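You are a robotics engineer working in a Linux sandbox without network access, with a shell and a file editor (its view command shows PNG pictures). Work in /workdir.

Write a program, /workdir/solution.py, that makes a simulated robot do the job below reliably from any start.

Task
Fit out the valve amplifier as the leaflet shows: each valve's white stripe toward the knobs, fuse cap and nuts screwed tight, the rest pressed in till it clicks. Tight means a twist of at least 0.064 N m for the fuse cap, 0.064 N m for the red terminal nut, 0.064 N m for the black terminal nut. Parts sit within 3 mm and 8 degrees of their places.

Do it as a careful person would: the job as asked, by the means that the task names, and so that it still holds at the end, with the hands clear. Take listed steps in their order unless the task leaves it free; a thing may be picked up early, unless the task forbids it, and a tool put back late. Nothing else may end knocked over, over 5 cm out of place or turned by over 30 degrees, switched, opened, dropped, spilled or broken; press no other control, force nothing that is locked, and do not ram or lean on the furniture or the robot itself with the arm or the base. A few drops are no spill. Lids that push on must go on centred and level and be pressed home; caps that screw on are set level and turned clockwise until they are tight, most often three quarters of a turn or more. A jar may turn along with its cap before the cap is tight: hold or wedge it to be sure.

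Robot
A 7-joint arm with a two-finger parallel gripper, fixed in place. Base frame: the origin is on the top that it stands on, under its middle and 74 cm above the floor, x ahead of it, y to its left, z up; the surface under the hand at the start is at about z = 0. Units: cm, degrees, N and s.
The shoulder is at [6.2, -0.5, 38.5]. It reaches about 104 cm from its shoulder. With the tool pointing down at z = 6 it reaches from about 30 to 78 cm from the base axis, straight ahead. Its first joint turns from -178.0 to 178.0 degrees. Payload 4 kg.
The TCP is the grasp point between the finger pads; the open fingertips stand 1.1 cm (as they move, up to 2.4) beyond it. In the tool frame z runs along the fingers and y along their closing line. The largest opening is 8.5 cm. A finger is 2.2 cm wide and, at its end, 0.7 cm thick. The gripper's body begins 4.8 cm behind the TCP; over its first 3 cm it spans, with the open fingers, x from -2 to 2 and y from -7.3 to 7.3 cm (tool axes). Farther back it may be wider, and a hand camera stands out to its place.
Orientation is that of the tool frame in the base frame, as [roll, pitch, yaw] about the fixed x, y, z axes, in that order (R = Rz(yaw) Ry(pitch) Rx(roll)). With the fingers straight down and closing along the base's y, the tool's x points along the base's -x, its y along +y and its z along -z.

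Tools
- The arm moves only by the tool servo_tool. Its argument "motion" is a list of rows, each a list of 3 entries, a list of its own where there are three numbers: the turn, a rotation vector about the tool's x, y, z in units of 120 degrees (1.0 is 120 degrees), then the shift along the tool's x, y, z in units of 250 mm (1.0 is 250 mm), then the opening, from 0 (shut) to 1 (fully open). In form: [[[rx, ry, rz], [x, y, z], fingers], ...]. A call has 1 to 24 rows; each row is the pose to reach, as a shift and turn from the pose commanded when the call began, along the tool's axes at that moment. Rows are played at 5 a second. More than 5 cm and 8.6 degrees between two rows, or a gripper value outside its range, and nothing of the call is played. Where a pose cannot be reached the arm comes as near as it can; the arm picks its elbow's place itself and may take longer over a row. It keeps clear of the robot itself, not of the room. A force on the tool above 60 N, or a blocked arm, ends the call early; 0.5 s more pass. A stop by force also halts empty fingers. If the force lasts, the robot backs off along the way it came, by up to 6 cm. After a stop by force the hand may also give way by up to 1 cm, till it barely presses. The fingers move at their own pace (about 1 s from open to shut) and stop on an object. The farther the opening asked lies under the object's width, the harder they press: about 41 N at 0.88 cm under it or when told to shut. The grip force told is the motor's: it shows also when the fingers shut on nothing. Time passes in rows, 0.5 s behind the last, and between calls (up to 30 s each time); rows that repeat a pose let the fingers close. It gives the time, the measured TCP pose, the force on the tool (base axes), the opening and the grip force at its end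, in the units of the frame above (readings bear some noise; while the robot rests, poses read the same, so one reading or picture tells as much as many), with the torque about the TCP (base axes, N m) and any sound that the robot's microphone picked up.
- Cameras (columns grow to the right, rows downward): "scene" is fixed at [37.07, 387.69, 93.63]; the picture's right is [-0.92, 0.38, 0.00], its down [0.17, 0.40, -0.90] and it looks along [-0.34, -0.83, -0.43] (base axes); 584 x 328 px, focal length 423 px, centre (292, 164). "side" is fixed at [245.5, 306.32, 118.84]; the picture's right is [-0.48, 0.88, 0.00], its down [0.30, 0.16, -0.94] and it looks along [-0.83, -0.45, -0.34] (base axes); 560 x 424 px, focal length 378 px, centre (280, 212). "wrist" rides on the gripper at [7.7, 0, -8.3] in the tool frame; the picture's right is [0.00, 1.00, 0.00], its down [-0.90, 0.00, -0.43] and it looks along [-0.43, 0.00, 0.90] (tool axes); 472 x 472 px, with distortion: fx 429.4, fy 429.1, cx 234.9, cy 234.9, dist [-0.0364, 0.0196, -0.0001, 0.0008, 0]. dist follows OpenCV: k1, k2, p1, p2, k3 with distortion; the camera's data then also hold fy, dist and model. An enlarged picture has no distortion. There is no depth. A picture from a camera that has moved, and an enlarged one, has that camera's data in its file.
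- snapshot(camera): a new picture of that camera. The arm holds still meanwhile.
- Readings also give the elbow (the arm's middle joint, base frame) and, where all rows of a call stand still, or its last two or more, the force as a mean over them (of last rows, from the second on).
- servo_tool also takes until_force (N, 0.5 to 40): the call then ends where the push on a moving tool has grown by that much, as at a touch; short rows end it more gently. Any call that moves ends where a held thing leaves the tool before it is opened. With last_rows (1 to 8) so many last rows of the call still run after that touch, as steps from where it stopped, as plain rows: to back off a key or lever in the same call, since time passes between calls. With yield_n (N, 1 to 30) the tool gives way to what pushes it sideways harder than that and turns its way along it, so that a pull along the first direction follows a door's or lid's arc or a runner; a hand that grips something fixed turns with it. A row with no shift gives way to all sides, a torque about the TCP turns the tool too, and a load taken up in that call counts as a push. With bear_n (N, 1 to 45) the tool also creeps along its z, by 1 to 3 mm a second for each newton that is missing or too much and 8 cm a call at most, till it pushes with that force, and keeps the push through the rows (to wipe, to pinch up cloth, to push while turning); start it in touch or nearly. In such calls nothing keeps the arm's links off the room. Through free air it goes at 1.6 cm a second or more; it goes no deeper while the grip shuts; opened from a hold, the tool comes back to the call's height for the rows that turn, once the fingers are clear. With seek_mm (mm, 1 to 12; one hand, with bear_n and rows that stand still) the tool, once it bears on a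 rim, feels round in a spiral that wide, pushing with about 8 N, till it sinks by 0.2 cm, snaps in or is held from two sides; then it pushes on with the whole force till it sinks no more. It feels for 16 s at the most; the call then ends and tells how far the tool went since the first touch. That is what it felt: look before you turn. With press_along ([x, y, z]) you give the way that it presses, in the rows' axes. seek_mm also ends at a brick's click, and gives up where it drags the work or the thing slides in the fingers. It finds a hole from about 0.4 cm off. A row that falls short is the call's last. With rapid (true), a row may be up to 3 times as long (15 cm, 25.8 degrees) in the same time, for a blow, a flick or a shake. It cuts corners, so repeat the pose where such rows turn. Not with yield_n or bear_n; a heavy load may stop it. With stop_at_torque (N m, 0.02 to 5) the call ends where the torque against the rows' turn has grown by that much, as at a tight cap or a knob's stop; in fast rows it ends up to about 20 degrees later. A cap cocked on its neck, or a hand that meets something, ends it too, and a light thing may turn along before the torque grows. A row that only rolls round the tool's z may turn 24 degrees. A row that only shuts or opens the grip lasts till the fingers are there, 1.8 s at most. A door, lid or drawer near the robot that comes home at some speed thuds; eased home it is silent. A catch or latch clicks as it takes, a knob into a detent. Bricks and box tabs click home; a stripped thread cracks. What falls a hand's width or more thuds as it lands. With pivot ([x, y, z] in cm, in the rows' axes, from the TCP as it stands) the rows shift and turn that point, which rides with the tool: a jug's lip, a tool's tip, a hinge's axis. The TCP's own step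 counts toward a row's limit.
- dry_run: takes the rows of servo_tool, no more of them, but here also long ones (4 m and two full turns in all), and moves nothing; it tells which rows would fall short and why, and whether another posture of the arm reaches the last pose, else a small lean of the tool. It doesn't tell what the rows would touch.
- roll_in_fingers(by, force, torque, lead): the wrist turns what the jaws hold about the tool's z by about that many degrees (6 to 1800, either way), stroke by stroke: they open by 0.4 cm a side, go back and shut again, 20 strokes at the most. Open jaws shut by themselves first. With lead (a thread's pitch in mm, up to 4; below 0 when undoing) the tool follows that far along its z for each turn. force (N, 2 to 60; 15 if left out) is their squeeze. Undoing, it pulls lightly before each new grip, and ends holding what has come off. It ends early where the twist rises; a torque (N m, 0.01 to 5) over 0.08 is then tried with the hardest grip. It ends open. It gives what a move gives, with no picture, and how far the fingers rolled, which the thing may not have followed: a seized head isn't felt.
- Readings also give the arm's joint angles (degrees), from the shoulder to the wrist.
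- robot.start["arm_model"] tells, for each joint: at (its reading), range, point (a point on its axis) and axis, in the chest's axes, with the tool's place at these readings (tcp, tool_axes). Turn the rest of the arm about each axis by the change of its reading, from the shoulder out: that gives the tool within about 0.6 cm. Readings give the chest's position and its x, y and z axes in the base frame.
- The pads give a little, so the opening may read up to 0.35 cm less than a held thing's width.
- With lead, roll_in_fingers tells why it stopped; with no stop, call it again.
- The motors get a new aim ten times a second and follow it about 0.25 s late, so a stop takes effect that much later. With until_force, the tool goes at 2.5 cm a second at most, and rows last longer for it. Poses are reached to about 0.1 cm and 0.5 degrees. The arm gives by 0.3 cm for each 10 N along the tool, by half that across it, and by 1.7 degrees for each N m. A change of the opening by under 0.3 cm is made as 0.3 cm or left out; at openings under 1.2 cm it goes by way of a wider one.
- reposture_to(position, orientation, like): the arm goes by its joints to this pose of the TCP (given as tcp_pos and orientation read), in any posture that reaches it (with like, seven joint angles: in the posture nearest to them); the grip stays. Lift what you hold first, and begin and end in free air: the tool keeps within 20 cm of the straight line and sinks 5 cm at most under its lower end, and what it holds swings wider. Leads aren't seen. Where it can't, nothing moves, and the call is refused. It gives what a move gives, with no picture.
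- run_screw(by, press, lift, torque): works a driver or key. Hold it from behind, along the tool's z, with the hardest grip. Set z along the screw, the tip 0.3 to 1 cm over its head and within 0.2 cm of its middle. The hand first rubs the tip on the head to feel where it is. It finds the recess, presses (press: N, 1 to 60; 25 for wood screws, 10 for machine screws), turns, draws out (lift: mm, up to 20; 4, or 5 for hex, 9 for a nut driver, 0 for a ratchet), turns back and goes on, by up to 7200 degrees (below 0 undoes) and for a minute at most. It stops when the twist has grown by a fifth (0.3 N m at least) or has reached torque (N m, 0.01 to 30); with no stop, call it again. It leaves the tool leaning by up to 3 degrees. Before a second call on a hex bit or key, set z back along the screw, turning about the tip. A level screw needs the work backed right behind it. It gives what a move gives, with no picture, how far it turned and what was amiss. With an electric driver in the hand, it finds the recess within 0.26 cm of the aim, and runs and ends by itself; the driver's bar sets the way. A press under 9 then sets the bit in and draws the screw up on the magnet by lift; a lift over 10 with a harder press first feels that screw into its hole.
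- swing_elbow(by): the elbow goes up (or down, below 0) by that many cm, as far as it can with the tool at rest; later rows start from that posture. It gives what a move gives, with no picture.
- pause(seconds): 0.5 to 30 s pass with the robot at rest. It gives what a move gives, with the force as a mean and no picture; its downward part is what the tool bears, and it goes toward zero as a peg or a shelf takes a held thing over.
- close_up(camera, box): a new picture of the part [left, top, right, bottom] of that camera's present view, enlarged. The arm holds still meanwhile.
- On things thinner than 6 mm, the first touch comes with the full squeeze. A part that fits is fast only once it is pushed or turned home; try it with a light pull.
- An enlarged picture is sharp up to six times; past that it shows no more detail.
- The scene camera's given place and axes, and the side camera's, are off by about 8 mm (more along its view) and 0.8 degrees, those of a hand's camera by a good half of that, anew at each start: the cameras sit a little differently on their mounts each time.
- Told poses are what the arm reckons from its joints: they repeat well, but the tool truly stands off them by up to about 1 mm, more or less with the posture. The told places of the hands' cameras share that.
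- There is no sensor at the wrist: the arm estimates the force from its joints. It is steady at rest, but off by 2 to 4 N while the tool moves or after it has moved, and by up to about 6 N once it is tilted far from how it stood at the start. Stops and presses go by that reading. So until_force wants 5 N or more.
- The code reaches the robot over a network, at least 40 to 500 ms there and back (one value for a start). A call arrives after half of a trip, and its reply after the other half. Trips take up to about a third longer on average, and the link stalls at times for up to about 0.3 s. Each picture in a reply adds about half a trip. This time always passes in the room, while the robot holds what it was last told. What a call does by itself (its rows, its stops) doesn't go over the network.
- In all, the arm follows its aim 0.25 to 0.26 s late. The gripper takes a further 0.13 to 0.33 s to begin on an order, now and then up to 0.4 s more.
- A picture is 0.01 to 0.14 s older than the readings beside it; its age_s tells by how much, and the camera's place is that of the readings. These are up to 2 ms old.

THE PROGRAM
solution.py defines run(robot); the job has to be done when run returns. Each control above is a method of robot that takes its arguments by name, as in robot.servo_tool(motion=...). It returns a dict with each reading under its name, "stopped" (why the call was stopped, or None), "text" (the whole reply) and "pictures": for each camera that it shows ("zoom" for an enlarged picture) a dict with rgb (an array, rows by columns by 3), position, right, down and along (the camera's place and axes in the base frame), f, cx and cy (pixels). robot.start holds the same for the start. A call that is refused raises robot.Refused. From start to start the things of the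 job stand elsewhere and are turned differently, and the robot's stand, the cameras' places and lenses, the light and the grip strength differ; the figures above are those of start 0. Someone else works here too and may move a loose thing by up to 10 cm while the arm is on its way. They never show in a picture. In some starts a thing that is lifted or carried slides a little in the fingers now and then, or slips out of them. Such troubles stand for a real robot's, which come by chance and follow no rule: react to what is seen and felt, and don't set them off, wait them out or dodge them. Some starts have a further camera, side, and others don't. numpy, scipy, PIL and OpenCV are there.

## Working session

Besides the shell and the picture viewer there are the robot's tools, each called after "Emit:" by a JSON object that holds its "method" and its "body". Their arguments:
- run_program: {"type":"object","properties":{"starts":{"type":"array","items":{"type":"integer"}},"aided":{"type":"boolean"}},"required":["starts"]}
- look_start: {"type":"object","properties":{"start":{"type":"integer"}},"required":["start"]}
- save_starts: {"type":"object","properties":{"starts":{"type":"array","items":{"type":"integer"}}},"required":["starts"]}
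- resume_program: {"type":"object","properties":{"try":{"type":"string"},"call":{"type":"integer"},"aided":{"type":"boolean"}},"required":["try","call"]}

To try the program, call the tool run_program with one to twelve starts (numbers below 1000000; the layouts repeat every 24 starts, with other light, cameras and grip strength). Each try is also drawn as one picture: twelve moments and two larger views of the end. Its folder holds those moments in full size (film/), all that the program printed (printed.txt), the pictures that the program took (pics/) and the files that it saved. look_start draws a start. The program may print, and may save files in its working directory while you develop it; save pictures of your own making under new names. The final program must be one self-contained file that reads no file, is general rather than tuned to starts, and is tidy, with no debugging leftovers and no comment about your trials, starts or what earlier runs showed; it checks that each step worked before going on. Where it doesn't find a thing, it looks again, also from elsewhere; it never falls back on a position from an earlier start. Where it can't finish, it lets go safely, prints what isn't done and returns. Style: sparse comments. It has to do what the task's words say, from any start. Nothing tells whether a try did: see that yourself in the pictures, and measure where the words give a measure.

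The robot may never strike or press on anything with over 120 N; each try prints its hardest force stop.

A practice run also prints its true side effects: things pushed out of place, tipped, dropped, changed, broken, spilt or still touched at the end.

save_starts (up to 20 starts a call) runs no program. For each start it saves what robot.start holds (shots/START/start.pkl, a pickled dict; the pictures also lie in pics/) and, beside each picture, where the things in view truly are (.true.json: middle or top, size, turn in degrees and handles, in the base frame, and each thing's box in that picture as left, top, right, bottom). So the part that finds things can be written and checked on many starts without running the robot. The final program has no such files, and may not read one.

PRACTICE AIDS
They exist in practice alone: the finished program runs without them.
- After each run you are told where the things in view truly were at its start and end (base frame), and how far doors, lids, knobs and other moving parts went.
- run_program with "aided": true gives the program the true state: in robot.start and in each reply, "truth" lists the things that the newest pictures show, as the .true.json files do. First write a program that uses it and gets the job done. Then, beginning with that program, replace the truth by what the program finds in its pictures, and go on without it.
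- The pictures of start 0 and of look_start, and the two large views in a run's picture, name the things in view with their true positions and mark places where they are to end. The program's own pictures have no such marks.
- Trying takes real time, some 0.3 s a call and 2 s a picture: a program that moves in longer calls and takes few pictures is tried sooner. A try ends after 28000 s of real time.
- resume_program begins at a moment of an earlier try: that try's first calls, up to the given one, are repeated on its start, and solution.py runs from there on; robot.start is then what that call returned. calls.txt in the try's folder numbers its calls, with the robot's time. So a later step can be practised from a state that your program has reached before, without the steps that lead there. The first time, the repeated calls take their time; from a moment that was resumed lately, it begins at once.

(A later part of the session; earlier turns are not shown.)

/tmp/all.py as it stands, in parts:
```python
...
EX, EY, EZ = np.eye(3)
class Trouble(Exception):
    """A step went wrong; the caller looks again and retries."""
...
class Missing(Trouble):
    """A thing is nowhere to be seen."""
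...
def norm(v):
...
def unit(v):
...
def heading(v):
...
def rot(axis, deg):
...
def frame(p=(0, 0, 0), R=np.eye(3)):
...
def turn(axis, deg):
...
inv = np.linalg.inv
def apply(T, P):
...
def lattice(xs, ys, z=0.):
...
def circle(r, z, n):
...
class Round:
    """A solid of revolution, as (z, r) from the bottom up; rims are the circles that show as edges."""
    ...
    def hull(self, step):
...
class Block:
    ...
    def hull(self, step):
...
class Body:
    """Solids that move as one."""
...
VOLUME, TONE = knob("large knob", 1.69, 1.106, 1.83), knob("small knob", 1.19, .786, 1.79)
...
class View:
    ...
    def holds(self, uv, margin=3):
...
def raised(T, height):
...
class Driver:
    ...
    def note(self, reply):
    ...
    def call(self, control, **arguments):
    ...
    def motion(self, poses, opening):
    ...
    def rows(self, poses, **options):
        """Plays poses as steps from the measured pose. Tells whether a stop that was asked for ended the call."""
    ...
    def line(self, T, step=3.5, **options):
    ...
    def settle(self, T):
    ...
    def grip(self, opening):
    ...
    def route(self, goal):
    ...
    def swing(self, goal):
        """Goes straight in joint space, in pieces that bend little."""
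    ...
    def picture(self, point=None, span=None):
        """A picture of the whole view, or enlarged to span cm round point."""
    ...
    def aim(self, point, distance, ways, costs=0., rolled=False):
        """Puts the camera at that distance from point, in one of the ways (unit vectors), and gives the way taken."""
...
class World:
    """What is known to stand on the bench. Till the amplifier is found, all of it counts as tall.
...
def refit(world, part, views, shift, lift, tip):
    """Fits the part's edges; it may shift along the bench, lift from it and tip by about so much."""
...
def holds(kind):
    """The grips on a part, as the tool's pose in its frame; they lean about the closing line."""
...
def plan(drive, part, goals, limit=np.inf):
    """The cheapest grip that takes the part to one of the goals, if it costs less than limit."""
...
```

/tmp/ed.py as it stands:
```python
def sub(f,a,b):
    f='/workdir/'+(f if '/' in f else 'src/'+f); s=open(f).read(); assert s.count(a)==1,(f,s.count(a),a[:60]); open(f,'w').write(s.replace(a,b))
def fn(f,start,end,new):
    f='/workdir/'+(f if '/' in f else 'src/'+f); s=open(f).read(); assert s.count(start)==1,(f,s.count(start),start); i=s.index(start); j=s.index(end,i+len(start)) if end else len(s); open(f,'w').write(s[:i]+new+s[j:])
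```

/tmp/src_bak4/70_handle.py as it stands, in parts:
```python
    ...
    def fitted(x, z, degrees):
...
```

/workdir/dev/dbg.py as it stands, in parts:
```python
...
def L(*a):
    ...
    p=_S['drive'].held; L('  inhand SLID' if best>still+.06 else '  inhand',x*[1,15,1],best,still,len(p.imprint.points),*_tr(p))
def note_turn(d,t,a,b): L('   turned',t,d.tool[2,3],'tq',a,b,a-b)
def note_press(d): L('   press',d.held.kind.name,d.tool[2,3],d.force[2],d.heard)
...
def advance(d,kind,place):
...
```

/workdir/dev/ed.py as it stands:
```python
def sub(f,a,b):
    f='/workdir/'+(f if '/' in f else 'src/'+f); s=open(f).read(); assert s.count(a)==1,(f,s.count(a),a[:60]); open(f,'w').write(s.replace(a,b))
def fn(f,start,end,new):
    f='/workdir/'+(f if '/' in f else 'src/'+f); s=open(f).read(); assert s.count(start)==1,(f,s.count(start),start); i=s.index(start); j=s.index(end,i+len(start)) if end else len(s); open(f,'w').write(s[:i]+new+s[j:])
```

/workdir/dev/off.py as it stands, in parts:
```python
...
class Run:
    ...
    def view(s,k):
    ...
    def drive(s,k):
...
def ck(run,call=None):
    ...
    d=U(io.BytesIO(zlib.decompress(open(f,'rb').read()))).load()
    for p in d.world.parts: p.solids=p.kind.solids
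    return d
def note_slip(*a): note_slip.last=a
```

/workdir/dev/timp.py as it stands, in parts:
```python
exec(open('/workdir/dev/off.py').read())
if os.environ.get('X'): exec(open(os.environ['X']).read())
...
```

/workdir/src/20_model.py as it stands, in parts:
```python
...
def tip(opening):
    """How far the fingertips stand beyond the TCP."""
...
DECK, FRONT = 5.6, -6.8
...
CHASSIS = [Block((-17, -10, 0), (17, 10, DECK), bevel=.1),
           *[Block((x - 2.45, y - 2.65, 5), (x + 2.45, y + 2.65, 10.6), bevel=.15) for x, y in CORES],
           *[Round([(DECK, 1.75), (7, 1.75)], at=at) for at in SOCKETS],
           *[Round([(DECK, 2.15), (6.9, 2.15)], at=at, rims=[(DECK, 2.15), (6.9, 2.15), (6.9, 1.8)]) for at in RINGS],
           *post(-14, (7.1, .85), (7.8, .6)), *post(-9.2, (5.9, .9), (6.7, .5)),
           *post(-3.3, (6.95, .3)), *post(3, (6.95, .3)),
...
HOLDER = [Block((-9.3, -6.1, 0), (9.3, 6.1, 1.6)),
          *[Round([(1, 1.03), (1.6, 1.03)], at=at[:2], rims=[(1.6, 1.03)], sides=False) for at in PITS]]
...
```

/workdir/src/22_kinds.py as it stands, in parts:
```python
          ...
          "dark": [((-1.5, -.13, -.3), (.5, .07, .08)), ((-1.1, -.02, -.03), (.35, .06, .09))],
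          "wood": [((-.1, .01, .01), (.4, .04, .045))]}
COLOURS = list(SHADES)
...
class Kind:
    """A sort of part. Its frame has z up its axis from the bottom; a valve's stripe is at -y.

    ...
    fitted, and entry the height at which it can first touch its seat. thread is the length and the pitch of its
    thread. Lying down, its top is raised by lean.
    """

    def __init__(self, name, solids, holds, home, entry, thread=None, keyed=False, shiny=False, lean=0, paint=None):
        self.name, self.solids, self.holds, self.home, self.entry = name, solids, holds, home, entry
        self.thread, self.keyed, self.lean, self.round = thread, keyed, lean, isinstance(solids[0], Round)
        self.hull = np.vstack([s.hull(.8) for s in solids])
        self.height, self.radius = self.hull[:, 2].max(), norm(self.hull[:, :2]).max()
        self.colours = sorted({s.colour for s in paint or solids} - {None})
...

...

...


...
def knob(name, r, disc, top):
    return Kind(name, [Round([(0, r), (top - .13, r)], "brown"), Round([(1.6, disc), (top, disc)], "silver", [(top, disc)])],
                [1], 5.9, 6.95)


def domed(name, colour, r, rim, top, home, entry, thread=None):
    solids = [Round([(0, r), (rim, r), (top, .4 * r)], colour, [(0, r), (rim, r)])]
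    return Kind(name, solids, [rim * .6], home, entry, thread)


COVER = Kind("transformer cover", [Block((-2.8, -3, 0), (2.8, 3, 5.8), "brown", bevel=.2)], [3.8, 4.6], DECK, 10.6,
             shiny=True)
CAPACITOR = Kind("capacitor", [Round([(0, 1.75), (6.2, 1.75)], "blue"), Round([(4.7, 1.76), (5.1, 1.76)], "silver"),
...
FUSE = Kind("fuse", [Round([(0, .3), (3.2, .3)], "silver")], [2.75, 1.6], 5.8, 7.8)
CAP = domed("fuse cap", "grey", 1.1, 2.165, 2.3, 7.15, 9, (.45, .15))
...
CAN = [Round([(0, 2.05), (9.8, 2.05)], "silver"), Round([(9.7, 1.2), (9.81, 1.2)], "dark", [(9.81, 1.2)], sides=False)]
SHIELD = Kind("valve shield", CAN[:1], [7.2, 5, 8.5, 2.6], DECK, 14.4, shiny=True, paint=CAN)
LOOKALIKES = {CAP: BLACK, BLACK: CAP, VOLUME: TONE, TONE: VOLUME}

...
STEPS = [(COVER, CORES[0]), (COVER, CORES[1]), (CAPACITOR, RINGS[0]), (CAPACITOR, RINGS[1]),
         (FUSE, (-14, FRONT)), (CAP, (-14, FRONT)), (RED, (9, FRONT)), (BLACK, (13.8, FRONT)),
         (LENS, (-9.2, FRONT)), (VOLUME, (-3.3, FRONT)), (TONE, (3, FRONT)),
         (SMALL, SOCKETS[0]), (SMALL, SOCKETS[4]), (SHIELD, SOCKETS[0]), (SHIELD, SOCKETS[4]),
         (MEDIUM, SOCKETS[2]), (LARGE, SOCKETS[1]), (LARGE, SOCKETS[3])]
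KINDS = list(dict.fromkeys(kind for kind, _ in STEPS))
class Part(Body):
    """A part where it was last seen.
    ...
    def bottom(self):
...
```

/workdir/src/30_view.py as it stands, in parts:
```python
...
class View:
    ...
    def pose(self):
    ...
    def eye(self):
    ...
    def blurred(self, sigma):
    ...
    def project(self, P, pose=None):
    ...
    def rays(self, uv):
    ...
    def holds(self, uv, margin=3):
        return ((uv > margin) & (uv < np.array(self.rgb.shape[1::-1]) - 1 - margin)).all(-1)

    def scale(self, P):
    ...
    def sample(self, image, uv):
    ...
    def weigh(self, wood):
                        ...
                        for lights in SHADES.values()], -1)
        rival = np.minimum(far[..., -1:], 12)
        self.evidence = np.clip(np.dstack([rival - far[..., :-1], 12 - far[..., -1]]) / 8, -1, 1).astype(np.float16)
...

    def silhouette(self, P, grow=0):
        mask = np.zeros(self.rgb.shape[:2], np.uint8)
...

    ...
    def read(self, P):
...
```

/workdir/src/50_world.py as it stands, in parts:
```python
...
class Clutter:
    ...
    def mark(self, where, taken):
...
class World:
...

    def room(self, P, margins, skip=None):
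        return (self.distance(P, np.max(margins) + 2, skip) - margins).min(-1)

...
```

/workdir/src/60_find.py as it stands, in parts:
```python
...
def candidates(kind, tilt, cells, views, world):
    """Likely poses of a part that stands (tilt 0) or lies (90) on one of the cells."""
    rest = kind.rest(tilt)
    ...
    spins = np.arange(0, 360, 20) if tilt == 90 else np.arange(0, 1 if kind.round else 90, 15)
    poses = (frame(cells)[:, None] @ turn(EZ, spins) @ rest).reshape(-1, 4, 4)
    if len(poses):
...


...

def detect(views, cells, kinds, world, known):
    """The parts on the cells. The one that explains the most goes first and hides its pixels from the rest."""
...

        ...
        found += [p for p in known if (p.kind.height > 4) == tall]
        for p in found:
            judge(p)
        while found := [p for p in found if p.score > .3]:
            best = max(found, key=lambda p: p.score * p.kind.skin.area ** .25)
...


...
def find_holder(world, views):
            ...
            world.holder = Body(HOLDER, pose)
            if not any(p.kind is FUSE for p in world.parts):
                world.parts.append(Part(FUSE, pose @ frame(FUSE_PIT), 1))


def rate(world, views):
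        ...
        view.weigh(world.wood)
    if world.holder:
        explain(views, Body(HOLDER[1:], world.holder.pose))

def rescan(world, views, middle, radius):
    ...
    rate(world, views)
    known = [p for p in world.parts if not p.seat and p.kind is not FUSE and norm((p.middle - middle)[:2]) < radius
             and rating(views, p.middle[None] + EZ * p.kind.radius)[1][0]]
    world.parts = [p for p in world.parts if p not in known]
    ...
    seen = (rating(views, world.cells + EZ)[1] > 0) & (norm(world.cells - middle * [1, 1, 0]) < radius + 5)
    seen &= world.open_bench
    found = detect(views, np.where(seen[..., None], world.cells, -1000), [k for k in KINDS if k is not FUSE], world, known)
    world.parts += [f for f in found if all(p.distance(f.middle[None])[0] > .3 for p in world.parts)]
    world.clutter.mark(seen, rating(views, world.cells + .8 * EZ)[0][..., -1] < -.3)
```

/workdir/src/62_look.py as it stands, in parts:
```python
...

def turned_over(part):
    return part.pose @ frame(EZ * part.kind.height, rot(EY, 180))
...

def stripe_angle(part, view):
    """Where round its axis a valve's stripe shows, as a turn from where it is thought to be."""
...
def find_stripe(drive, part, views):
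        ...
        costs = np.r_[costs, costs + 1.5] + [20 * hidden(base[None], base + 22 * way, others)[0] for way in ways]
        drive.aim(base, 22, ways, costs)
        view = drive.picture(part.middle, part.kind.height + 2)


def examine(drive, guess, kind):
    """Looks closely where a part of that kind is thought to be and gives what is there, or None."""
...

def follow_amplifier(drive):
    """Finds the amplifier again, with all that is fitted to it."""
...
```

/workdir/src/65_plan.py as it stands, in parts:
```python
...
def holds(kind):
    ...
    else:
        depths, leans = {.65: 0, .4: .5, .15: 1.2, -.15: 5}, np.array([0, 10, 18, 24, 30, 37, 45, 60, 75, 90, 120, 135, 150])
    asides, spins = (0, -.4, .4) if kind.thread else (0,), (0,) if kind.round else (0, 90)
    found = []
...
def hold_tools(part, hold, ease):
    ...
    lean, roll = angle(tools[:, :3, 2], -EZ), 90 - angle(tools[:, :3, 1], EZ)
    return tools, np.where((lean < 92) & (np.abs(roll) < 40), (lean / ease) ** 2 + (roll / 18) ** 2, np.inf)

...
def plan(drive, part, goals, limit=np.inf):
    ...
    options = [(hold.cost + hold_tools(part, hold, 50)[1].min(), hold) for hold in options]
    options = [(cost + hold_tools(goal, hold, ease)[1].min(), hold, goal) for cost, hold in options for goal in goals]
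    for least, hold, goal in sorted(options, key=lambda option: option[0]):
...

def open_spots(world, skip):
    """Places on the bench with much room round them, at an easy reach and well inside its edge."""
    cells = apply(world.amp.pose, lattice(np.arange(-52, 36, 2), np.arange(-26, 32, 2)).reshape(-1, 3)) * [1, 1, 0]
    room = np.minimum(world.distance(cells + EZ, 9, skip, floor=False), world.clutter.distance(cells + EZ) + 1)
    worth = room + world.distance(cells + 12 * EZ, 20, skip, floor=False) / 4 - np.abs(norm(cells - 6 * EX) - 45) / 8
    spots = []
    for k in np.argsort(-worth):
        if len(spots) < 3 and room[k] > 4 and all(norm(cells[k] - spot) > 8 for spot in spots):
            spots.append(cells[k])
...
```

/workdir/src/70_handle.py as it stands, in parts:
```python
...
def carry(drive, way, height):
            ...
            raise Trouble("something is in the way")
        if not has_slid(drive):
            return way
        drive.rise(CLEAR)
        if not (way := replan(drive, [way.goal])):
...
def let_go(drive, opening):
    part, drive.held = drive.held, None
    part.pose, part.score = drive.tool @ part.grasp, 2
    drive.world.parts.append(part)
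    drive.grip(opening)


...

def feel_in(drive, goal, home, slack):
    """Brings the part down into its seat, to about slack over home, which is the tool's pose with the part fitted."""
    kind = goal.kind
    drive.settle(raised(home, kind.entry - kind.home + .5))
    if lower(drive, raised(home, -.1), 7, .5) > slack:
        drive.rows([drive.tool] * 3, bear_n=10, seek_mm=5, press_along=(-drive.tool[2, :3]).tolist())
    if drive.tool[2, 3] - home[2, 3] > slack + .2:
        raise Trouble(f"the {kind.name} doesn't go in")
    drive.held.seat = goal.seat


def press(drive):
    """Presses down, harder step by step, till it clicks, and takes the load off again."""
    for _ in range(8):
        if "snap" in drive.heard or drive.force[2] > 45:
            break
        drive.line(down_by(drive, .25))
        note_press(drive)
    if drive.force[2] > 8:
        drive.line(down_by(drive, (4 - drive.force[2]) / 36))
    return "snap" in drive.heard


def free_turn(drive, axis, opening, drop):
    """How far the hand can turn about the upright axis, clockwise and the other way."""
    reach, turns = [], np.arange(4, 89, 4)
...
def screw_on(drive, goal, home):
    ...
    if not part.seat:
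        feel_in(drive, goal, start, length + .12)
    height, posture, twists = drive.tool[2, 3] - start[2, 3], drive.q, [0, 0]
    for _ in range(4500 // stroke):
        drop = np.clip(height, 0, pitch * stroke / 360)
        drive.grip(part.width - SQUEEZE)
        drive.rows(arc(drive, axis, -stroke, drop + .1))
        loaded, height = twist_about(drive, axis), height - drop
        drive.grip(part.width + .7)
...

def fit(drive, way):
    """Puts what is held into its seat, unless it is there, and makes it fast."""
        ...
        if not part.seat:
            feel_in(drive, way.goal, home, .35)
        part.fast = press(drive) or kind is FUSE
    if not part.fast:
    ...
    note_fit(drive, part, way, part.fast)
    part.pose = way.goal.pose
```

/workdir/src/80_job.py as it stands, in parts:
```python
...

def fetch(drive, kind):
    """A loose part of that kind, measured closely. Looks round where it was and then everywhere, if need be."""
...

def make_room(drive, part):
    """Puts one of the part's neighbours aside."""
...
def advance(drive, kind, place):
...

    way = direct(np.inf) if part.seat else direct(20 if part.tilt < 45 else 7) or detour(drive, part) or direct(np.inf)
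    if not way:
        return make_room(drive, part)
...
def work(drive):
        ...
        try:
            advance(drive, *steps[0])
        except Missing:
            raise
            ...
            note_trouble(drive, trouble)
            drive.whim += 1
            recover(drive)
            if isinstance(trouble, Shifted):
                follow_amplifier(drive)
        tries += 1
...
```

```bash
cd /workdir; export OMP_NUM_THREADS=1 OPENBLAS_NUM_THREADS=1; cat > /tmp/e.py <<'E'
exec(open('/workdir/dev/ed.py').read())
# kinds
sub('22_kinds.py','''    thread. Lying down, its top is raised by lean.
''','''    thread. Lying down, its top is raised by lean. If its bottom is hollow, mouth tells at which shares of its
    width it shows the hollow and the rim round that.
''')
sub('22_kinds.py','shiny=False, lean=0, paint=None):','shiny=False, lean=0, paint=None, mouth=None):')
sub('22_kinds.py','''        self.hull = np.vstack([s.hull(.8) for s in solids])
''','''        self.mouth, self.hull = mouth, np.vstack([s.hull(.8) for s in solids])
''')
sub('22_kinds.py','''                [1], 5.9, 6.95)''','''                [1], 5.9, 6.95, mouth=(.09, .5))''')
sub('22_kinds.py','''    return Kind(name, solids, [rim * .6], home, entry, thread)''','''    return Kind(name, solids, [rim * .6], home, entry, thread, mouth=(.14, .82))''')
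sub('22_kinds.py','''[3.8, 4.6], DECK, 10.6,
             shiny=True)''','''[3.8, 4.6, 2.6], DECK, 10.6,
             shiny=True, mouth=(.6, .955))''')
fn('22_kinds.py','CAN = [','LOOKALIKES','''CAN = [Round([(0, 2.05), (9.8, 2.05)], "silver"), Round([(9.7, 1.2), (9.81, 1.2)], "dark"), Round([(-.01, 1.8), (.1, 1.8)], "dark")]
SHIELD = Kind("valve shield", CAN[:1], [7.2, 5, 8.5, 2.6], DECK, 14.4, shiny=True, paint=CAN, mouth=(.74, .95))
''')
# evidence on the deck
sub('22_kinds.py','''          "wood": [''','''          "deck": [((.45, -.12, -.15), (.4, .035, .04))],
          "wood": [''')
fn('30_view.py','        rival = np.minimum(far[..., -1:], 12)','    def silhouette','''        h, w = self.depth.shape
        down = unit(self.rays(lattice(np.arange(w), np.arange(h))[..., :2]))[..., 2]
        on_deck = np.abs(self.eye[2] + self.depth * down - DECK) < .15
        rival = np.minimum(np.where(on_deck, far[..., -2], far[..., -1]), 12)[..., None]
        self.evidence = np.clip(np.dstack([rival - far[..., :-1], 12 - far[..., -1]]) / 8, -1, 1).astype(np.float16)
        # Before a wall, the leaflet or the robot, a colourless pixel proves nothing.
        before = ((self.depth < 999) & ~on_deck)[..., None] & np.isin(COLOURS, ("grey", "black", "silver", "glass", "dark"))
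        self.evidence[before] = np.minimum(self.evidence[before], 0)

''')
sub('30_view.py','self.rgb.shape[1::-1])\n        far =','self.rgb.shape[1::-1])\n        far =')
# detection
fn('60_find.py','    """Likely poses of a part that stands','    poses = (frame(cells)','''    """Likely poses of a part that stands (tilt 0 or 180) or lies (90) on one of the cells."""
    rest = kind.rest(tilt)
    colours = [kind.solids[0].colour] if tilt == 90 else kind.colours
    key = apply(rest, kind.solids[0].centre if tilt == 90 else EZ * kind.height * (.15 if tilt else .85))
    cells = cells[::2, ::2] if kind.radius > 1.4 else cells
    cells = cells[rating(views, cells + EZ * key[2])[0][..., [COLOURS.index(c) for c in colours]].max(-1) > .1]
    spins = np.arange(0, 360, 20) if tilt == 90 else np.arange(0, 1 if kind.round else 90, 15)
''')
fn('60_find.py','def detect(','        for p in found:\n            judge(p)\n        while','''def detect(views, seen, world, known):
    """The parts on the cells seen. The one that explains the most goes first and hides its pixels from the rest."""
    def judge(part):
        part.score = likeness(part.kind.skin, part.pose[None], views)[0] + .2 * (part in known) + .2 * part.checked

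    def places(kind):
        bench = np.where((seen & world.open_bench)[..., None], world.cells, -1000)
        if kind not in world.tumbled:
            return [] if kind is FUSE else product((0, 90) if kind.round and kind.height > 4 else (0,), [bench])
        tops = np.where((seen & (world.levels(world.cells) > 0))[..., None], world.cells + world.levels(world.cells)[..., None] * EZ, -1000)
        return product((90,) if kind is FUSE else (0, 90) if kind.keyed else (0, 90, 180) if kind.round else (0,), [bench, tops])

    parts = []
    for tall in (True, False):
        found = [part for kind in KINDS if (kind.height > 4) == tall
                 for tilt, cells in places(kind) for part in candidates(kind, tilt, cells, views, world)]
        found += [p for p in known if (p.kind.height > 4) == tall]
''')
fn('60_find.py','    seen &= world.open_bench\n','    world.parts += [f for','''    found = detect(views, seen, world, known)
''')
sub('60_find.py','world.clutter.mark(seen,','world.clutter.mark(seen & world.open_bench,')
sub('60_find.py','''not p.seat and p.kind is not FUSE and norm((p.middle - middle)[:2]) < radius
             and''','''not p.seat and (p.kind is not FUSE or p.lying) and norm((p.middle - middle)[:2]) < radius
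             and''')
sub('60_find.py','''    if world.holder:
        explain(views, Body(HOLDER[1:], world.holder.pose))''','''    explain(views, Body(CHASSIS[1:], world.amp.pose))
    if world.holder:
        explain(views, Body(HOLDER[1:], world.holder.pose))''')
sub('60_find.py','if not any(p.kind is FUSE for p in world.parts):','if FUSE not in world.tumbled and not any(p.kind is FUSE for p in world.parts):')
sub('50_world.py','''    def room(self, P, margins, skip=None):''','''    def levels(self, P):
        """The height of the top that a thing would rest on at each of the places."""
        tops = ((self.amp, DECK), (self.holder, 1.6))
        return sum(z * (body.distance(P * [1, 1, 0] + EZ / 2) < 0) for body, z in tops if body)

    def room(self, P, margins, skip=None):''')
# close looks
fn('62_look.py','def turned_over','def stripe_angle','''def hollowness(kind, pose, view):
    """How much darker than its rim the end shows that is the part's bottom in that pose."""
    ring = circle(1, 0, 24)
    ring = ring * kind.radius if kind.round else ring / np.abs(ring).max(1)[:, None] * kind.solids[0].half[0]
    grey = np.log(view.blurred(.8)[..., 1] + 6)
    hollow, rim = (view.sample(grey, view.project(apply(pose, ring * share))) for share in kind.mouth)
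    return np.median(rim) - np.percentile(hollow, 35)


def find_mouth(drive, part, views):
    """Looks for the open end of a part, from more sides if need be, and makes that its bottom."""
    middle = frame(EZ * part.kind.height / 2)
    turns = [turn(EY, 0), turn(EY, 180)] + [turn(axis, a) for axis in (EX, EY) for a in (90, -90) if not part.kind.round]
    poses = [part.pose @ middle @ T @ inv(middle) for T in turns]
    for _ in range(4):
        facing = [[v for v in views if unit(v.eye - T[:3, 3]) @ T[:3, 2] < -.35] for T in poses]
        depths = [np.mean([hollowness(part.kind, T, v) for v in some] or [0]) for T, some in zip(poses, facing)]
        unseen = [T for T, some in zip(poses, facing) if not some]
        note_mouth(part, depths, len(unseen))
        if max(depths) > .6 or len(unseen) < 2:
            part.pose = unseen[0] if max(depths) <= .6 and unseen else poses[np.argmax(depths)]
            return
        ways = np.vstack([slanted(slant, np.arange(0, 360, 15)) for slant in (35, 55)])
        drive.aim(part.middle, 24, ways, -4 * sum(np.clip(-ways @ T[:3, 2], .3, .55) / .25 for T in unseen))
        views.append(drive.picture(part.middle, 19))
    raise Trouble(f"the open end of the {part.kind.name} isn't in sight")


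''')
sub('62_look.py','''        drive.aim(base, 22, ways, costs)
''','''        try:
            drive.aim(base, 22, ways, costs)
        except Trouble:
            return
''')
fn('62_look.py','def examine(','def follow_amplifier','''def likeliest(world, part, views, any_way_up):
    """The best fit among the parts and poses that look much the same from afar, and the share of its edges met."""
    rivals = []
    for kind in filter(None, (part.kind, LOOKALIKES.get(part.kind))):
        poses = [part.pose]
        if any_way_up and (kind.height < 3 or not kind.round):
            foot = frame(part.middle * [1, 1, 0] + EZ * world.levels(part.middle[None]))
            yaws = np.arange(0, 180, 30) if kind.round else heading(part.pose[:3, 2 * part.lying]) + np.array([0, 90])
            poses += [foot @ turn(EZ, yaw) @ kind.rest(tilt) for tilt, yaw in [(0, yaws[0]), *product([90], yaws)]]
        rivals += [Part(kind, T @ turn(EZ, spin), part.score) for T in poses for spin in ((0,) if kind.round else (0, 90))]
    shares = [measure(world, rival, views) for rival in rivals]
    return rivals[np.argmax(shares)], max(shares)


def examine(drive, guess, kind):
    """Looks closely where a part of that kind is thought to be and gives what is there, or None."""
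    world, tumbled = drive.world, bool({kind, LOOKALIKES.get(kind)} & drive.world.tumbled)
    views = look_at(drive, guess.middle, guess.pose[:3, 2] if kind.mouth and guess.lying else None)
    near = [p for p in world.parts if not p.seat and p.kind in (kind, LOOKALIKES.get(kind)) and norm(p.middle - guess.middle) < 3]
    part = min(near, key=lambda p: norm(p.middle - guess.middle), default=guess)
    if near:
        world.parts.remove(part)
    elif any(p.distance(guess.middle[None])[0] < 0 for p in world.parts):
        return None
    part, share = likeliest(world, part, views, tumbled)
    if share < (.3 if near else .55):
        return None
    world.parts.append(part)
    if kind is SHIELD or kind.mouth and tumbled:
        find_mouth(drive, part, views)
        part.pose = likeliest(world, part, views, False)[0].pose
    part.checked = True
    if kind.keyed and part.tilt < 10:
        find_stripe(drive, part, views)
    return part


''')
# planning
sub('65_plan.py','{.65: 0, .4: .5, .15: 1.2, -.15: 5}','{.65: 0, .4: .5, .15: 1.2, 0: 4, -.15: 6}')
sub('65_plan.py','asides, spins = (0, -.4, .4) if kind.thread else (0,), (0,) if kind.round else (0, 90)','asides, spins = (0,) if kind.height > 4 else (0, -.2, .2, -.4, .4, -.6, .6), (0,) if kind.round else (0, 90)')
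sub('65_plan.py','''    return tools, np.where((lean < 92) & (np.abs(roll) < 40), (lean''','''    corners = tools[:, 2, 3] + tools[:, 2, :3] @ EZ * tip(hold.width) - np.abs(tools[:, 2, :2]) @ [1.1, hold.width / 2]
    return tools, np.where((lean < 92) & (np.abs(roll) < 40) & (corners > .1), (lean''')
sub('65_plan.py','tools[:, 2, :3] @ EZ * tip(hold.width)','tools[:, 2, 2] * tip(hold.width)')
sub('65_plan.py','''    options = [(cost + hold_tools(goal, hold, ease)[1].min(), hold, goal) for cost, hold in options for goal in goals]''','''    options = [(cost + hold_tools(goal, hold, ease)[1].min(), hold, goal) for cost, hold in options if cost < limit for goal in goals]''')
sub('65_plan.py','''        if len(spots) < 3 and room[k] > 4 and all(norm(cells[k] - spot) > 8 for spot in spots):''','''        if len(spots) < 3 and room[k] > 4 and all(norm(cells[k] - spot) > 8 for spot in spots + shunned):''')
sub('65_plan.py','''def open_spots(world, skip):
    """Places on the bench with much room round them, at an easy reach and well inside its edge."""
''','''def open_spots(world, skip):
    """Other places on the bench with much room round them, at an easy reach and well inside its edge."""
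''')
sub('65_plan.py','''    spots = []
    for k in np.argsort(-worth)''','''    spots, shunned = [], [skip.middle * [1, 1, 0]] if skip and skip.tilt < 45 else []
    for k in np.argsort(-worth)''')
# handling
fn('70_handle.py','def feel_in','def press(','''def feel_in(drive, goal, home, slack):
    """Brings the part down into its seat, to about slack over home, which is the tool's pose with the part fitted.

    Gives home anew, as the part may have slid meanwhile.
    """
    kind, part = goal.kind, drive.held

    def is_in(spare):
        return "snap" in drive.heard or drive.tool[2, 3] - home[2, 3] < slack + spare

    drive.settle(raised(home, kind.entry - kind.home + .5))
    lower(drive, raised(home, -.1), 7, .5)
    if not is_in(0):
        before = part.grasp
        has_slid(drive)
        home = raised(home, (home @ before - home @ part.grasp)[2, 3])
    if not is_in(0):
        drive.rows([drive.tool] * 3, bear_n=10, seek_mm=5, press_along=(-drive.tool[2, :3]).tolist())
    if not is_in(.2):
        raise Trouble(f"the {kind.name} doesn't go in")
    part.seat = goal.seat
    return home


''')
sub('70_handle.py','''        feel_in(drive, goal, start, length + .12)''','''        start = feel_in(drive, goal, start, length + .12)''')
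sub('70_handle.py','''    height, posture, twists = drive.tool[2, 3] - start[2, 3], drive.q, [0, 0]
''','''    height, posture, twists = drive.tool[2, 3] - start[2, 3], drive.q, [0, 0]
    if (slid := (start - axis @ turn(EZ, back) @ inv(axis) @ home)[2, 3]) > .15:
        start, part.grasp = raised(start, -slid), inv(raised(start, -slid)) @ start @ part.grasp
        drive.grip(part.width + .7)
        drive.line(raised(start, height))
''') if 0 else None
sub('70_handle.py','''            feel_in(drive, way.goal, home, .35)
        part.fast = press(drive) or kind is FUSE''','''            feel_in(drive, way.goal, home, 1 if kind is FUSE else .35)
        part.fast = kind is FUSE or press(drive)''')
sub('70_handle.py','''        if not has_slid(drive):
            return way
''','''        if not has_slid(drive):
            return way
''')
# job
fn('80_job.py','def fetch(','def make_room','''def look_round(drive, place):
    drive.aim(place * [1, 1, 0], 40, *from_above())
    rescan(drive.world, [drive.picture()], place, 16)


def find_fallen(drive):
    """Looks for a part that has slipped out: where that happened, and everywhere if it isn't there."""
    world = drive.world
    (kind, place), world.fallen = world.fallen, None
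    before = [p for p in world.parts if p.kind is kind]
    with suppress(Trouble):
        look_round(drive, place)
    if sum(p.kind is kind for p in world.parts) <= len(before):
        look_everywhere(drive)
    for part in world.parts:
        part.score += part.kind is kind and all(norm(part.middle - p.middle) > 2 for p in before)


def fetch(drive, kind):
    """A loose part of that kind, measured closely. Looks round where it was and then everywhere, if need be."""
    world, vain, surveys = drive.world, [], 0

    def misses(part, radius):
        return sum(norm(part.middle - place) < radius for place in vain)

    def promise(part):
        return part.score + 2 * (part.kind is kind) + .5 * bool(misses(part, 14)) - 3 * misses(part, 2.5)

    for _ in range(16):
        guess = max((p for p in world.parts if not p.seat and misses(p, 2.5) < 2 + surveys
                     and (p.kind is kind or p.kind is LOOKALIKES.get(kind) and not p.checked)), key=promise, default=None)
        if not guess:
            if surveys == 2:
                break
            if surveys:
                world.tumbled.add(kind)
            look_everywhere(drive)
            surveys += 1
        elif not (part := examine(drive, guess, kind)):
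            vain.append(guess.middle)
            look_round(drive, guess.middle)
        elif part.kind is kind:
            return part
    raise Missing(f"no {kind.name} is in sight")


''')
fn('80_job.py','    way = direct(np.inf) if part.seat','    if not way:','''    way = direct(np.inf) if part.seat else direct(20 if part.tilt < 45 else 7) or detour(drive, part) or direct(np.inf)
''')
sub('80_job.py','''        try:
            advance(drive, *steps[0])''','''        try:
            if drive.world.fallen:
                find_fallen(drive)
            advance(drive, *steps[0])''')
sub('80_job.py','''            drive.whim += 1
''','''            drive.whim += 1
            if drive.whim > 1:
                drive.world.tumbled.add(steps[0][0])
''')
sub('dev/dbg.py','def note_turn(',"def note_mouth(p,d,u): L('  mouth',p.kind.name,np.array(d),u)\ndef note_turn(")
open('/workdir/dev/off.py','a').write('def note_mouth(p,d,u): print("  mouth",np.array(d),u)\n')
E
python3 /tmp/e.py; dev/build.sh dev/dbg.py; grep -n "way.leaving.opening\|whim" src/*.py | cut -c1-140
```

```text
src/40_arm.py:94:        self.mount, self.dice, self.whim = np.zeros(6), np.random.default_rng(0), 0
src/65_plan.py:90:    options = [hold._replace(cost=hold.cost + drive.whim * drive.dice.random()) for hold in holds(kind)]
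src/70_handle.py:107:    let_go(drive, way.leaving.opening)
src/70_handle.py:226:    let_go(drive, min(way.leaving.opening, part.width + (.7 if kind.thread else 1.2)))
src/80_job.py:94:        return plan(drive, part, [seat], limit + drive.whim) if part.keyed or not kind.keyed else None
src/80_job.py:140:            drive.whim += 1
src/80_job.py:141:            if drive.whim > 1:
src/80_job.py:148:            tries = drive.whim = 0
```

```bash
cd /workdir; export OMP_NUM_THREADS=1 OPENBLAS_NUM_THREADS=1; cat > /tmp/e.py <<'E'
exec(open('/workdir/dev/ed.py').read())
sub('70_handle.py','''    part.pose, part.score = drive.tool @ part.grasp, 2
''','''    part.pose, part.score = drive.tool @ part.grasp, 2
    if part.seat:
        part.pose = drive.world.amp.pose @ frame((*part.seat, max(part.pose[2, 3], part.kind.home)))
''')
sub('70_handle.py','''        part.fast = kind is FUSE or press(drive)
''','''        part.fast = kind is FUSE or press(drive)
        part.seat = part.seat if part.fast else None
''')
sub('dev/off.py',"    for p in d.world.parts: p.solids=p.kind.solids\n","    for p in d.world.parts: p.solids=p.kind.solids\n    for a,b in World().__dict__.items(): d.world.__dict__.setdefault(a,b)\n")
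E
python3 /tmp/e.py; cat > /tmp/a.py <<'E'
exec(open('/workdir/dev/off.py').read())
for r in ('028_start33','028_start35','023_start7','023_start6','029_start33','028_start29','028_start37','028_start38'):
  R=Run(r)
  for k in range(len(R.shots)-2):
    a,b=R.shots[k],R.shots[k+1]
    for n,T,seat in a['parts']:
        if n=='fuse' and seat and not any(x[0]=='fuse' and x[2] for x in R.shots[k-1]['parts']) and not a['held']:
            w=R.world(k); p=[q for q in w.parts if q.kind is FUSE][0]; p.pose=w.amp.pose@frame((*seat,5.8)); m=p.middle; s=refit(w,p,[R.view(k)],.2,.1,.01); q=Part(FUSE,w.amp.pose@frame((seat[0]+.0,seat[1],5.8))); w.parts.remove(p); print(r,'fuse %.2f'%s,p.middle-m,'absent %.2f'%refit(w,q,[R.view(k-1-3)],.2,.1,.01))
    if a['held'] or b['held'] or abs(a['pic']['f']/b['pic']['f']-1)>.01 or not 520<a['pic']['f']<610: continue
    V=[R.view(k),R.view(k+1)]; P=V[0].eye+24*unit(V[0].rays(np.array([235.5,235.5]))); w=R.world(k+2)
    for p in w.parts:
        if p.kind is SHIELD and norm(p.middle-P)<2.5:
            refit(w,p,V,.2,.2,.01); F=p.pose@frame(EZ*9.8,rot(EY,180)); print(r,k,round(p.tilt),[[round(float(hollowness(SHIELD,T,v)),2) for v in V if unit(v.eye-T[:3,3])@T[:3,2]<-.35] for T in (p.pose,F)])
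d=ck('028_start29'); w=d.world; p=[p for p in w.parts if p.kind is TONE][0]; print(apply(inv(w.amp.pose),p.middle),w.walls.solids[0].centre)
s=Part(TONE,w.amp.pose@frame((3,FRONT,5.9))); s.seat=(3,FRONT); t=time.time(); pl=plan(d,p,[s]); print(pl and pl.cost,time.time()-t,len(holds(TONE)))
pl=detour(d,p); print(pl and pl.cost,time.time()-t)
E
python3 /tmp/a.py 2>&1 | sed 's/  */ /g'
```

```text
028_start33 fuse 0.98 [ 0.18 -0.09 0.01] absent 0.00
028_start33 144 90 [[], [0.04]]
028_start33 151 90 [[0.87], []]
028_start33 156 0 [[], [0.01, 0.02]]
028_start35 fuse 0.98 [-0. -0.02 0.02] absent 0.00
023_start7 fuse 0.00 [0. 0. 0.] absent 0.37
023_start7 166 90 [[], [0.15]]
029_start33 64 90 [[0.92], []]
029_start33 69 180 [[0.77, 1.34], []]
028_start29 fuse 1.00 [-0.16 0. 0.01] absent 0.00
028_start38 fuse 0.98 [-0.03 -0.06 0.04] absent 0.00
[ 41.15 -10.29 0.9 ] [ 53. 0. 100.]
11.139770115920548 2.5261833667755127 875
11.486414817165885 6.5997114181518555
```

```bash
cd /workdir; export OMP_NUM_THREADS=1 OPENBLAS_NUM_THREADS=1; cat > /tmp/e.py <<'E'
exec(open('/workdir/dev/ed.py').read())
sub('22_kinds.py','mouth=(.09, .5)','mouth=(.09, .5, .45)')
sub('22_kinds.py','mouth=(.14, .82)','mouth=(.14, .82, .45)')
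sub('22_kinds.py','mouth=(.6, .955)','mouth=(.6, .955, .85)')
sub('22_kinds.py','mouth=(.74, .95)','mouth=(.74, .95, .42)')
sub('22_kinds.py','''    width it shows the hollow and the rim round that.''','''    width it shows the hollow and the rim round that, and how much darker the hollow is at least.''')
sub('62_look.py','''    """How much darker than its rim the end shows that is the part's bottom in that pose."""''','''    """Over 1 if the end that is the part's bottom in that pose shows a dark hollow."""''')
sub('62_look.py','for share in kind.mouth)\n    return np.median(rim) - np.percentile(hollow, 35)','for share in kind.mouth[:2])\n    return (np.median(rim) - np.percentile(hollow, 35)) / kind.mouth[2]')
sub('62_look.py','if max(depths) > .6 or','if max(depths) > 1 or')
sub('62_look.py','max(depths) <= .6','max(depths) <= 1')
sub('70_handle.py','''    part.pose = way.goal.pose''','''    part.pose = way.goal.pose
    if kind is FUSE and not shows(drive, part):
        part.seat, part.fast = None, False
        world.tumbled.add(kind)
        raise Trouble("the fuse isn't in its holder")''')
sub('70_handle.py','''def fit(drive, way):''','''def shows(drive, part):
    """Whether the part shows where it should be, from here or else from above."""
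    for again in (False, True):
        if again:
            drive.aim(part.middle, 20, *from_above(25))
        if refit(drive.world, Part(part.kind, part.pose), [drive.picture(part.middle, 9)], .2, .1, .01) > .5:
            return True
    return False


def fit(drive, way):''')
E
python3 /tmp/e.py; cat > dev/drop.py <<'E'
LIMIT=2300
_rg=np.random.default_rng(int(_tm.time()*1000)%100000); _dropped={}
_pool=[s for s in STEPS if s in (STEPS[0],STEPS[2],STEPS[4],STEPS[5],STEPS[6],STEPS[7],STEPS[8],STEPS[9],STEPS[10],STEPS[11],STEPS[14],STEPS[16])]
if 'POOL' in globals(): _pool=[STEPS[k] for k in POOL]
STEPS[:]=[_pool[k] for k in _rg.permutation(len(_pool))]
if STEPS[4:] and (FUSE,(-14,FRONT)) in STEPS and (CAP,(-14,FRONT)) in STEPS: STEPS.remove([(FUSE,(-14,FRONT)),(CAP,(-14,FRONT))][_rg.integers(2)])
_carry=carry
def carry(drive,way,height):
    k=drive.held.kind
    if _dropped.get(k,0)<1:
        _dropped[k]=1
        drive.line(raised(drive.tool,way.taking.rise))
        stops=drive.route(way.leaving.posture)
        if stops: drive.swing(drive.q+(stops[0]-drive.q)*_rg.random()**2*.9)
        a=_rg.normal(0,1,3)*[1,1,0]*.6; P=[frame(a*j)@drive.tool for j in (1,2,3,4)]; L('DROP',k.name,apply(inv(drive.world.amp.pose),drive.tool[:3,3]))
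        r=drive.call('servo_tool',motion=drive.motion(P,drive.held.width+.8)); drive.note(r); drive.grip(drive.asked)
    return _carry(drive,way,height)
def screw_on(drive,goal,home):
    feel_in(drive,goal,home,goal.kind.thread[0]+.12); return True
E
dev/build.sh dev/dbg.py dev/drop.py
```

```text
(no output)
```

Emit:
{"method": "run_program", "body": {"starts": [48,49,51,53,54,56], "aided": true}}

```text
start 48: the program ran to its end; ended at 2407 s after 963 calls; force stops 0; side effects: gb volume1 tipped; gb volume1 on the floor; va shield2 on the floor; gb nut1 was pushed out of place; gb volume1 was pushed out of place; picture: runs/030_start48/film.png
truly, at the start (base frame, cm): fuse middle [47.1, 5.5, 1.6], turned -135.0 degrees; small valve middle [73.5, 5.9, 1.4], turned -126.0 degrees; valve shield middle [19.7, 8.4, 2.1], turned 17.0 degrees; valve shield middle [35.9, 18.4, 2.1], turned 38.0 degrees; medium valve middle [49.9, -6.9, 1.8], turned -84.0 degrees; large valve middle [65.5, 12.7, 5.9], turned 139.0 degrees; large valve middle [51.8, 19.7, 2.0], turned -84.0 degrees; leaflet middle [47.6, -27.8, 13.3], turned -135.0 degrees; valve holder middle [54.5, 7.8, 0.8], turned -135.0 degrees; amplifier chassis middle [28.3, -8.5, 5.3], turned -135.0 degrees; thumb wheel middle [68.9, 13.8, 0.4], turned -135.0 degrees
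truly, at the end (base frame, cm): fuse middle [47.1, 5.5, 1.6], turned -135.0 degrees; transformer cover middle [41.5, -4.0, 8.5], turned -135.0 degrees; black terminal nut middle [43.9, 24.0, 0.9], turned 1.0 degrees; lamp lens middle [30.8, 29.0, 0.8], turned 19.0 degrees; small valve middle [37.3, 1.1, 10.1], turned -135.0 degrees; valve shield middle [18.7, -17.5, 10.5], turned 175.0 degrees; valve shield middle [-14.6, 61.2, -71.9], turned -81.0 degrees; large valve middle [72.6, 22.8, 2.1], turned -129.0 degrees; large valve middle [32.7, -3.5, 11.8], turned -135.0 degrees; orange knob middle [55.4, 27.2, 0.8], turned -135.0 degrees; valve holder middle [54.5, 7.8, 0.8], turned -135.0 degrees; amplifier chassis middle [28.3, -8.5, 5.3], turned -135.0 degrees
Not done: black terminal nut, capacitor, red terminal nut, lamp lens, fuse cap, small knob

start 49: the program ran to its end; ended at 2521 s after 1121 calls; force stops 0; side effects: none; picture: runs/030_start49/film.png
truly, at the start (base frame, cm): fuse middle [34.4, 42.2, 1.6], turned -90.0 degrees; transformer cover middle [53.0, -15.5, 2.9], turned -14.0 degrees; transformer cover middle [43.2, -19.8, 2.9], turned -57.0 degrees; lamp lens middle [24.5, 39.5, 0.8], turned -165.0 degrees; valve shield middle [55.3, 50.8, 2.1], turned -116.0 degrees; valve shield middle [1.6, 29.9, 2.1], turned 121.0 degrees; medium valve middle [26.9, 57.0, 2.0], turned -87.0 degrees; large valve middle [21.1, 48.4, 2.0], turned -132.0 degrees; large valve middle [29.5, 48.1, 2.0], turned -1.0 degrees; amplifier chassis middle [31.0, 19.0, 5.3], turned -90.0 degrees; valve holder middle [38.0, 49.0, 0.8], turned -90.0 degrees; leaflet middle [58.4, 19.0, 13.3], turned -90.0 degrees
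truly, at the end (base frame, cm): fuse middle [34.4, 42.2, 1.6], turned -90.0 degrees; transformer cover middle [53.0, -15.5, 2.9], turned -14.0 degrees; transformer cover middle [43.2, -19.8, 2.9], turned -57.0 degrees; fuse cap middle [24.2, 33.0, 8.7], turned 124.0 degrees; black terminal nut middle [7.0, 44.9, 0.9], turned -90.0 degrees; lamp lens middle [24.2, 28.2, 6.7], turned -121.0 degrees; small valve middle [16.4, 62.4, 1.4], turned -170.0 degrees; valve shield middle [30.6, 5.8, 10.5], turned -102.0 degrees; valve shield middle [1.6, 29.9, 2.1], turned 121.0 degrees; medium valve middle [26.9, 57.0, 2.0], turned -87.0 degrees; large valve middle [21.5, 49.2, 2.1], turned -105.0 degrees; large valve middle [30.6, 25.6, 11.8], turned -90.0 degrees; orange knob middle [25.0, 63.4, 0.8], turned -90.0 degrees; black knob middle [25.0, 69.2, 0.8], turned -90.0 degrees; switch tip middle [31.0, 63.4, 0.9], turned -90.0 degrees; valve holder middle [38.0, 49.0, 0.8], turned -90.0 degrees
Not done: black terminal nut, large knob, small valve, transformer cover

start 51: the program ran to its end; ended at 1233 s after 470 calls; force stops 4, the hardest at 121 N; side effects: gb tip tipped; gb tip was pushed out of place; picture: runs/030_start51/film.png
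truly, at the start (base frame, cm): fuse middle [47.1, 5.5, 1.6], turned -135.0 degrees; transformer cover middle [18.4, -33.7, 2.9], turned 142.0 degrees; small valve middle [59.1, -1.9, 1.4], turned 178.0 degrees; small valve middle [44.1, -13.2, 1.4], turned -31.0 degrees; valve shield middle [21.6, 14.5, 2.1], turned 44.0 degrees; valve shield middle [42.1, 20.9, 2.1], turned -162.0 degrees; medium valve middle [53.1, 19.6, 1.8], turned -75.0 degrees; large valve middle [70.5, -5.8, 2.0], turned -163.0 degrees; large valve middle [36.4, 29.8, 2.0], turned 98.0 degrees; valve holder middle [54.4, 7.8, 0.8], turned -135.0 degrees; switch tip middle [59.7, 22.9, 0.9], turned -135.0 degrees; thumb wheel middle [64.7, 18.0, 0.4], turned -135.0 degrees; thumb wheel middle [68.9, 13.8, 0.4], turned -135.0 degrees; orange knob middle [55.4, 27.1, 0.8], turned -135.0 degrees; cap nut middle [63.8, 27.0, 0.8], turned -135.0 degrees; tailpiece middle [70.9, 19.9, 0.6], turned -135.0 degrees
truly, at the end (base frame, cm): transformer cover middle [18.4, -33.7, 2.9], turned 142.0 degrees; capacitor middle [-2.0, -25.6, 1.8], turned -76.0 degrees; fuse cap middle [1.7, -41.7, 1.1], turned 30.0 degrees; small valve middle [59.1, -1.9, 1.4], turned 178.0 degrees; small valve middle [44.1, -13.2, 1.4], turned -31.0 degrees; valve shield middle [21.6, 14.5, 2.1], turned 44.0 degrees; valve shield middle [18.6, -17.4, 10.5], turned 179.0 degrees; medium valve middle [53.1, 19.5, 1.8], turned -76.0 degrees; large valve middle [70.5, -5.8, 2.0], turned -163.0 degrees; large valve middle [36.4, 29.8, 2.1], turned 98.0 degrees; leaflet middle [47.6, -27.8, 13.3], turned -135.0 degrees
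Not done: fuse cap, transformer cover, black terminal nut, small knob, lamp lens, large valve, capacitor, small valve

start 53: the program ran to its end; ended at 2015 s after 698 calls; force stops 0; side effects: none; picture: runs/030_start53/film.png
truly, at the start (base frame, cm): transformer cover middle [22.2, -18.7, 2.9], turned -5.0 degrees; transformer cover middle [49.4, -15.0, 2.9], turned -82.0 degrees; capacitor middle [44.9, -1.8, 1.8], turned 38.0 degrees; valve shield middle [11.4, 27.5, 2.1], turned -157.0 degrees; valve shield middle [25.3, 40.6, 2.1], turned 173.0 degrees; medium valve middle [4.6, 53.7, 1.8], turned 8.0 degrees; large valve middle [46.6, 44.6, 2.0], turned 5.0 degrees; large valve middle [41.6, 37.2, 6.3], turned -90.0 degrees; leaflet middle [58.4, 14.0, 13.3], turned -90.0 degrees; amplifier chassis middle [31.0, 14.0, 5.3], turned -90.0 degrees
truly, at the end (base frame, cm): transformer cover middle [22.2, -18.7, 2.9], turned -5.0 degrees; transformer cover middle [45.3, 6.2, 2.9], turned -78.0 degrees; valve shield middle [11.4, 27.5, 2.1], turned -157.0 degrees; valve shield middle [30.6, 0.8, 10.5], turned -164.0 degrees; medium valve middle [4.5, 53.7, 1.8], turned 6.0 degrees; large valve middle [46.6, 44.6, 2.0], turned 5.0 degrees; large valve middle [41.6, 37.2, 6.3], turned -90.0 degrees; amplifier chassis middle [31.0, 14.0, 5.3], turned -90.0 degrees; leaflet middle [58.5, 14.4, 13.3], turned -90.0 degrees
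Not done: transformer cover, large valve, fuse cap, small valve, capacitor, lamp lens, black terminal nut

start 54: the program ran to its end; ended at 733 s after 277 calls; force stops 0; side effects: none; picture: runs/030_start54/film.png
truly, at the start (base frame, cm): fuse middle [50.6, 2.0, 1.6], turned -135.0 degrees; transformer cover middle [25.2, -48.2, 2.9], turned -126.0 degrees; lamp lens middle [66.1, -1.9, 0.8], turned -171.0 degrees; small valve middle [52.4, -9.5, 1.4], turned 117.0 degrees; small valve middle [70.5, -11.7, 1.4], turned -122.0 degrees; valve shield middle [47.6, 15.9, 2.1], turned -68.0 degrees; valve shield middle [41.3, 29.9, 2.1], turned 73.0 degrees; medium valve middle [75.9, 6.5, 1.8], turned 166.0 degrees; large valve middle [66.2, 13.0, 2.0], turned -141.0 degrees; large valve middle [32.9, 16.5, 2.0], turned 40.0 degrees; leaflet middle [51.2, -31.4, 13.3], turned -135.0 degrees; amplifier chassis middle [31.8, -12.0, 5.3], turned -135.0 degrees; valve holder middle [58.0, 4.2, 0.8], turned -135.0 degrees
truly, at the end (base frame, cm): fuse middle [46.1, 5.1, 0.3], turned -124.0 degrees; transformer cover middle [25.2, -48.2, 2.9], turned -126.0 degrees; lamp lens middle [66.1, -1.9, 0.8], turned -171.0 degrees; small valve middle [52.4, -9.5, 1.4], turned 117.0 degrees; small valve middle [70.5, -11.7, 1.4], turned -122.0 degrees; valve shield middle [47.6, 15.9, 2.1], turned -68.0 degrees; valve shield middle [41.3, 29.9, 2.1], turned 73.0 degrees; medium valve middle [75.9, 6.5, 1.8], turned 166.0 degrees; large valve middle [66.2, 13.0, 2.0], turned -141.0 degrees; large valve middle [32.9, 16.5, 2.0], turned 40.0 degrees; valve holder middle [58.0, 4.2, 0.8], turned -135.0 degrees; amplifier chassis middle [31.8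, -12.0, 5.3], turned -135.0 degrees; switch tip middle [63.2, 19.4, 0.9], turned -135.0 degrees; thumb wheel middle [68.3, 14.5, 0.4], turned -135.0 degrees; thumb wheel middle [72.5, 10.2, 0.4], turned -135.0 degrees; tailpiece middle [74.4, 16.4, 0.6], turned -135.0 degrees
Not done: fuse, lamp lens, capacitor, valve shield, red terminal nut, small valve, transformer cover, black terminal nut, large valve, large knob, small knob

start 56: the program ran to its end; ended at 576 s after 154 calls; force stops 0; side effects: none; picture: runs/030_start56/film.png
truly, at the start (base frame, cm): transformer cover middle [42.5, -10.5, 2.9], turned -90.0 degrees; capacitor middle [54.3, -18.5, 1.8], turned 153.0 degrees; small valve middle [54.5, 42.5, 1.4], turned -99.0 degrees; valve shield middle [24.0, 43.8, 2.1], turned -10.0 degrees; medium valve middle [11.0, 37.2, 1.8], turned -115.0 degrees; large valve middle [43.1, 61.6, 2.1], turned -80.0 degrees; leaflet middle [58.4, 14.0, 13.3], turned -90.0 degrees; amplifier chassis middle [31.0, 14.0, 5.3], turned -90.0 degrees
truly, at the end (base frame, cm): red terminal nut middle [12.6, 4.1, 1.0], turned -24.0 degrees; black terminal nut middle [17.1, -6.8, 0.9], turned 125.0 degrees; large knob middle [18.8, -12.7, 0.9], turned 24.0 degrees; small valve middle [54.5, 42.5, 1.4], turned -99.0 degrees; valve shield middle [24.0, 43.8, 2.1], turned -10.0 degrees; medium valve middle [11.0, 37.2, 1.8], turned -115.0 degrees; large valve middle [43.1, 61.6, 2.1], turned -80.0 degrees; amplifier chassis middle [31.0, 14.0, 5.3], turned -90.0 degrees
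Not done: red terminal nut, small knob, large valve, capacitor, valve shield, transformer cover, fuse cap, small valve, large knob, lamp lens, black terminal nut
```

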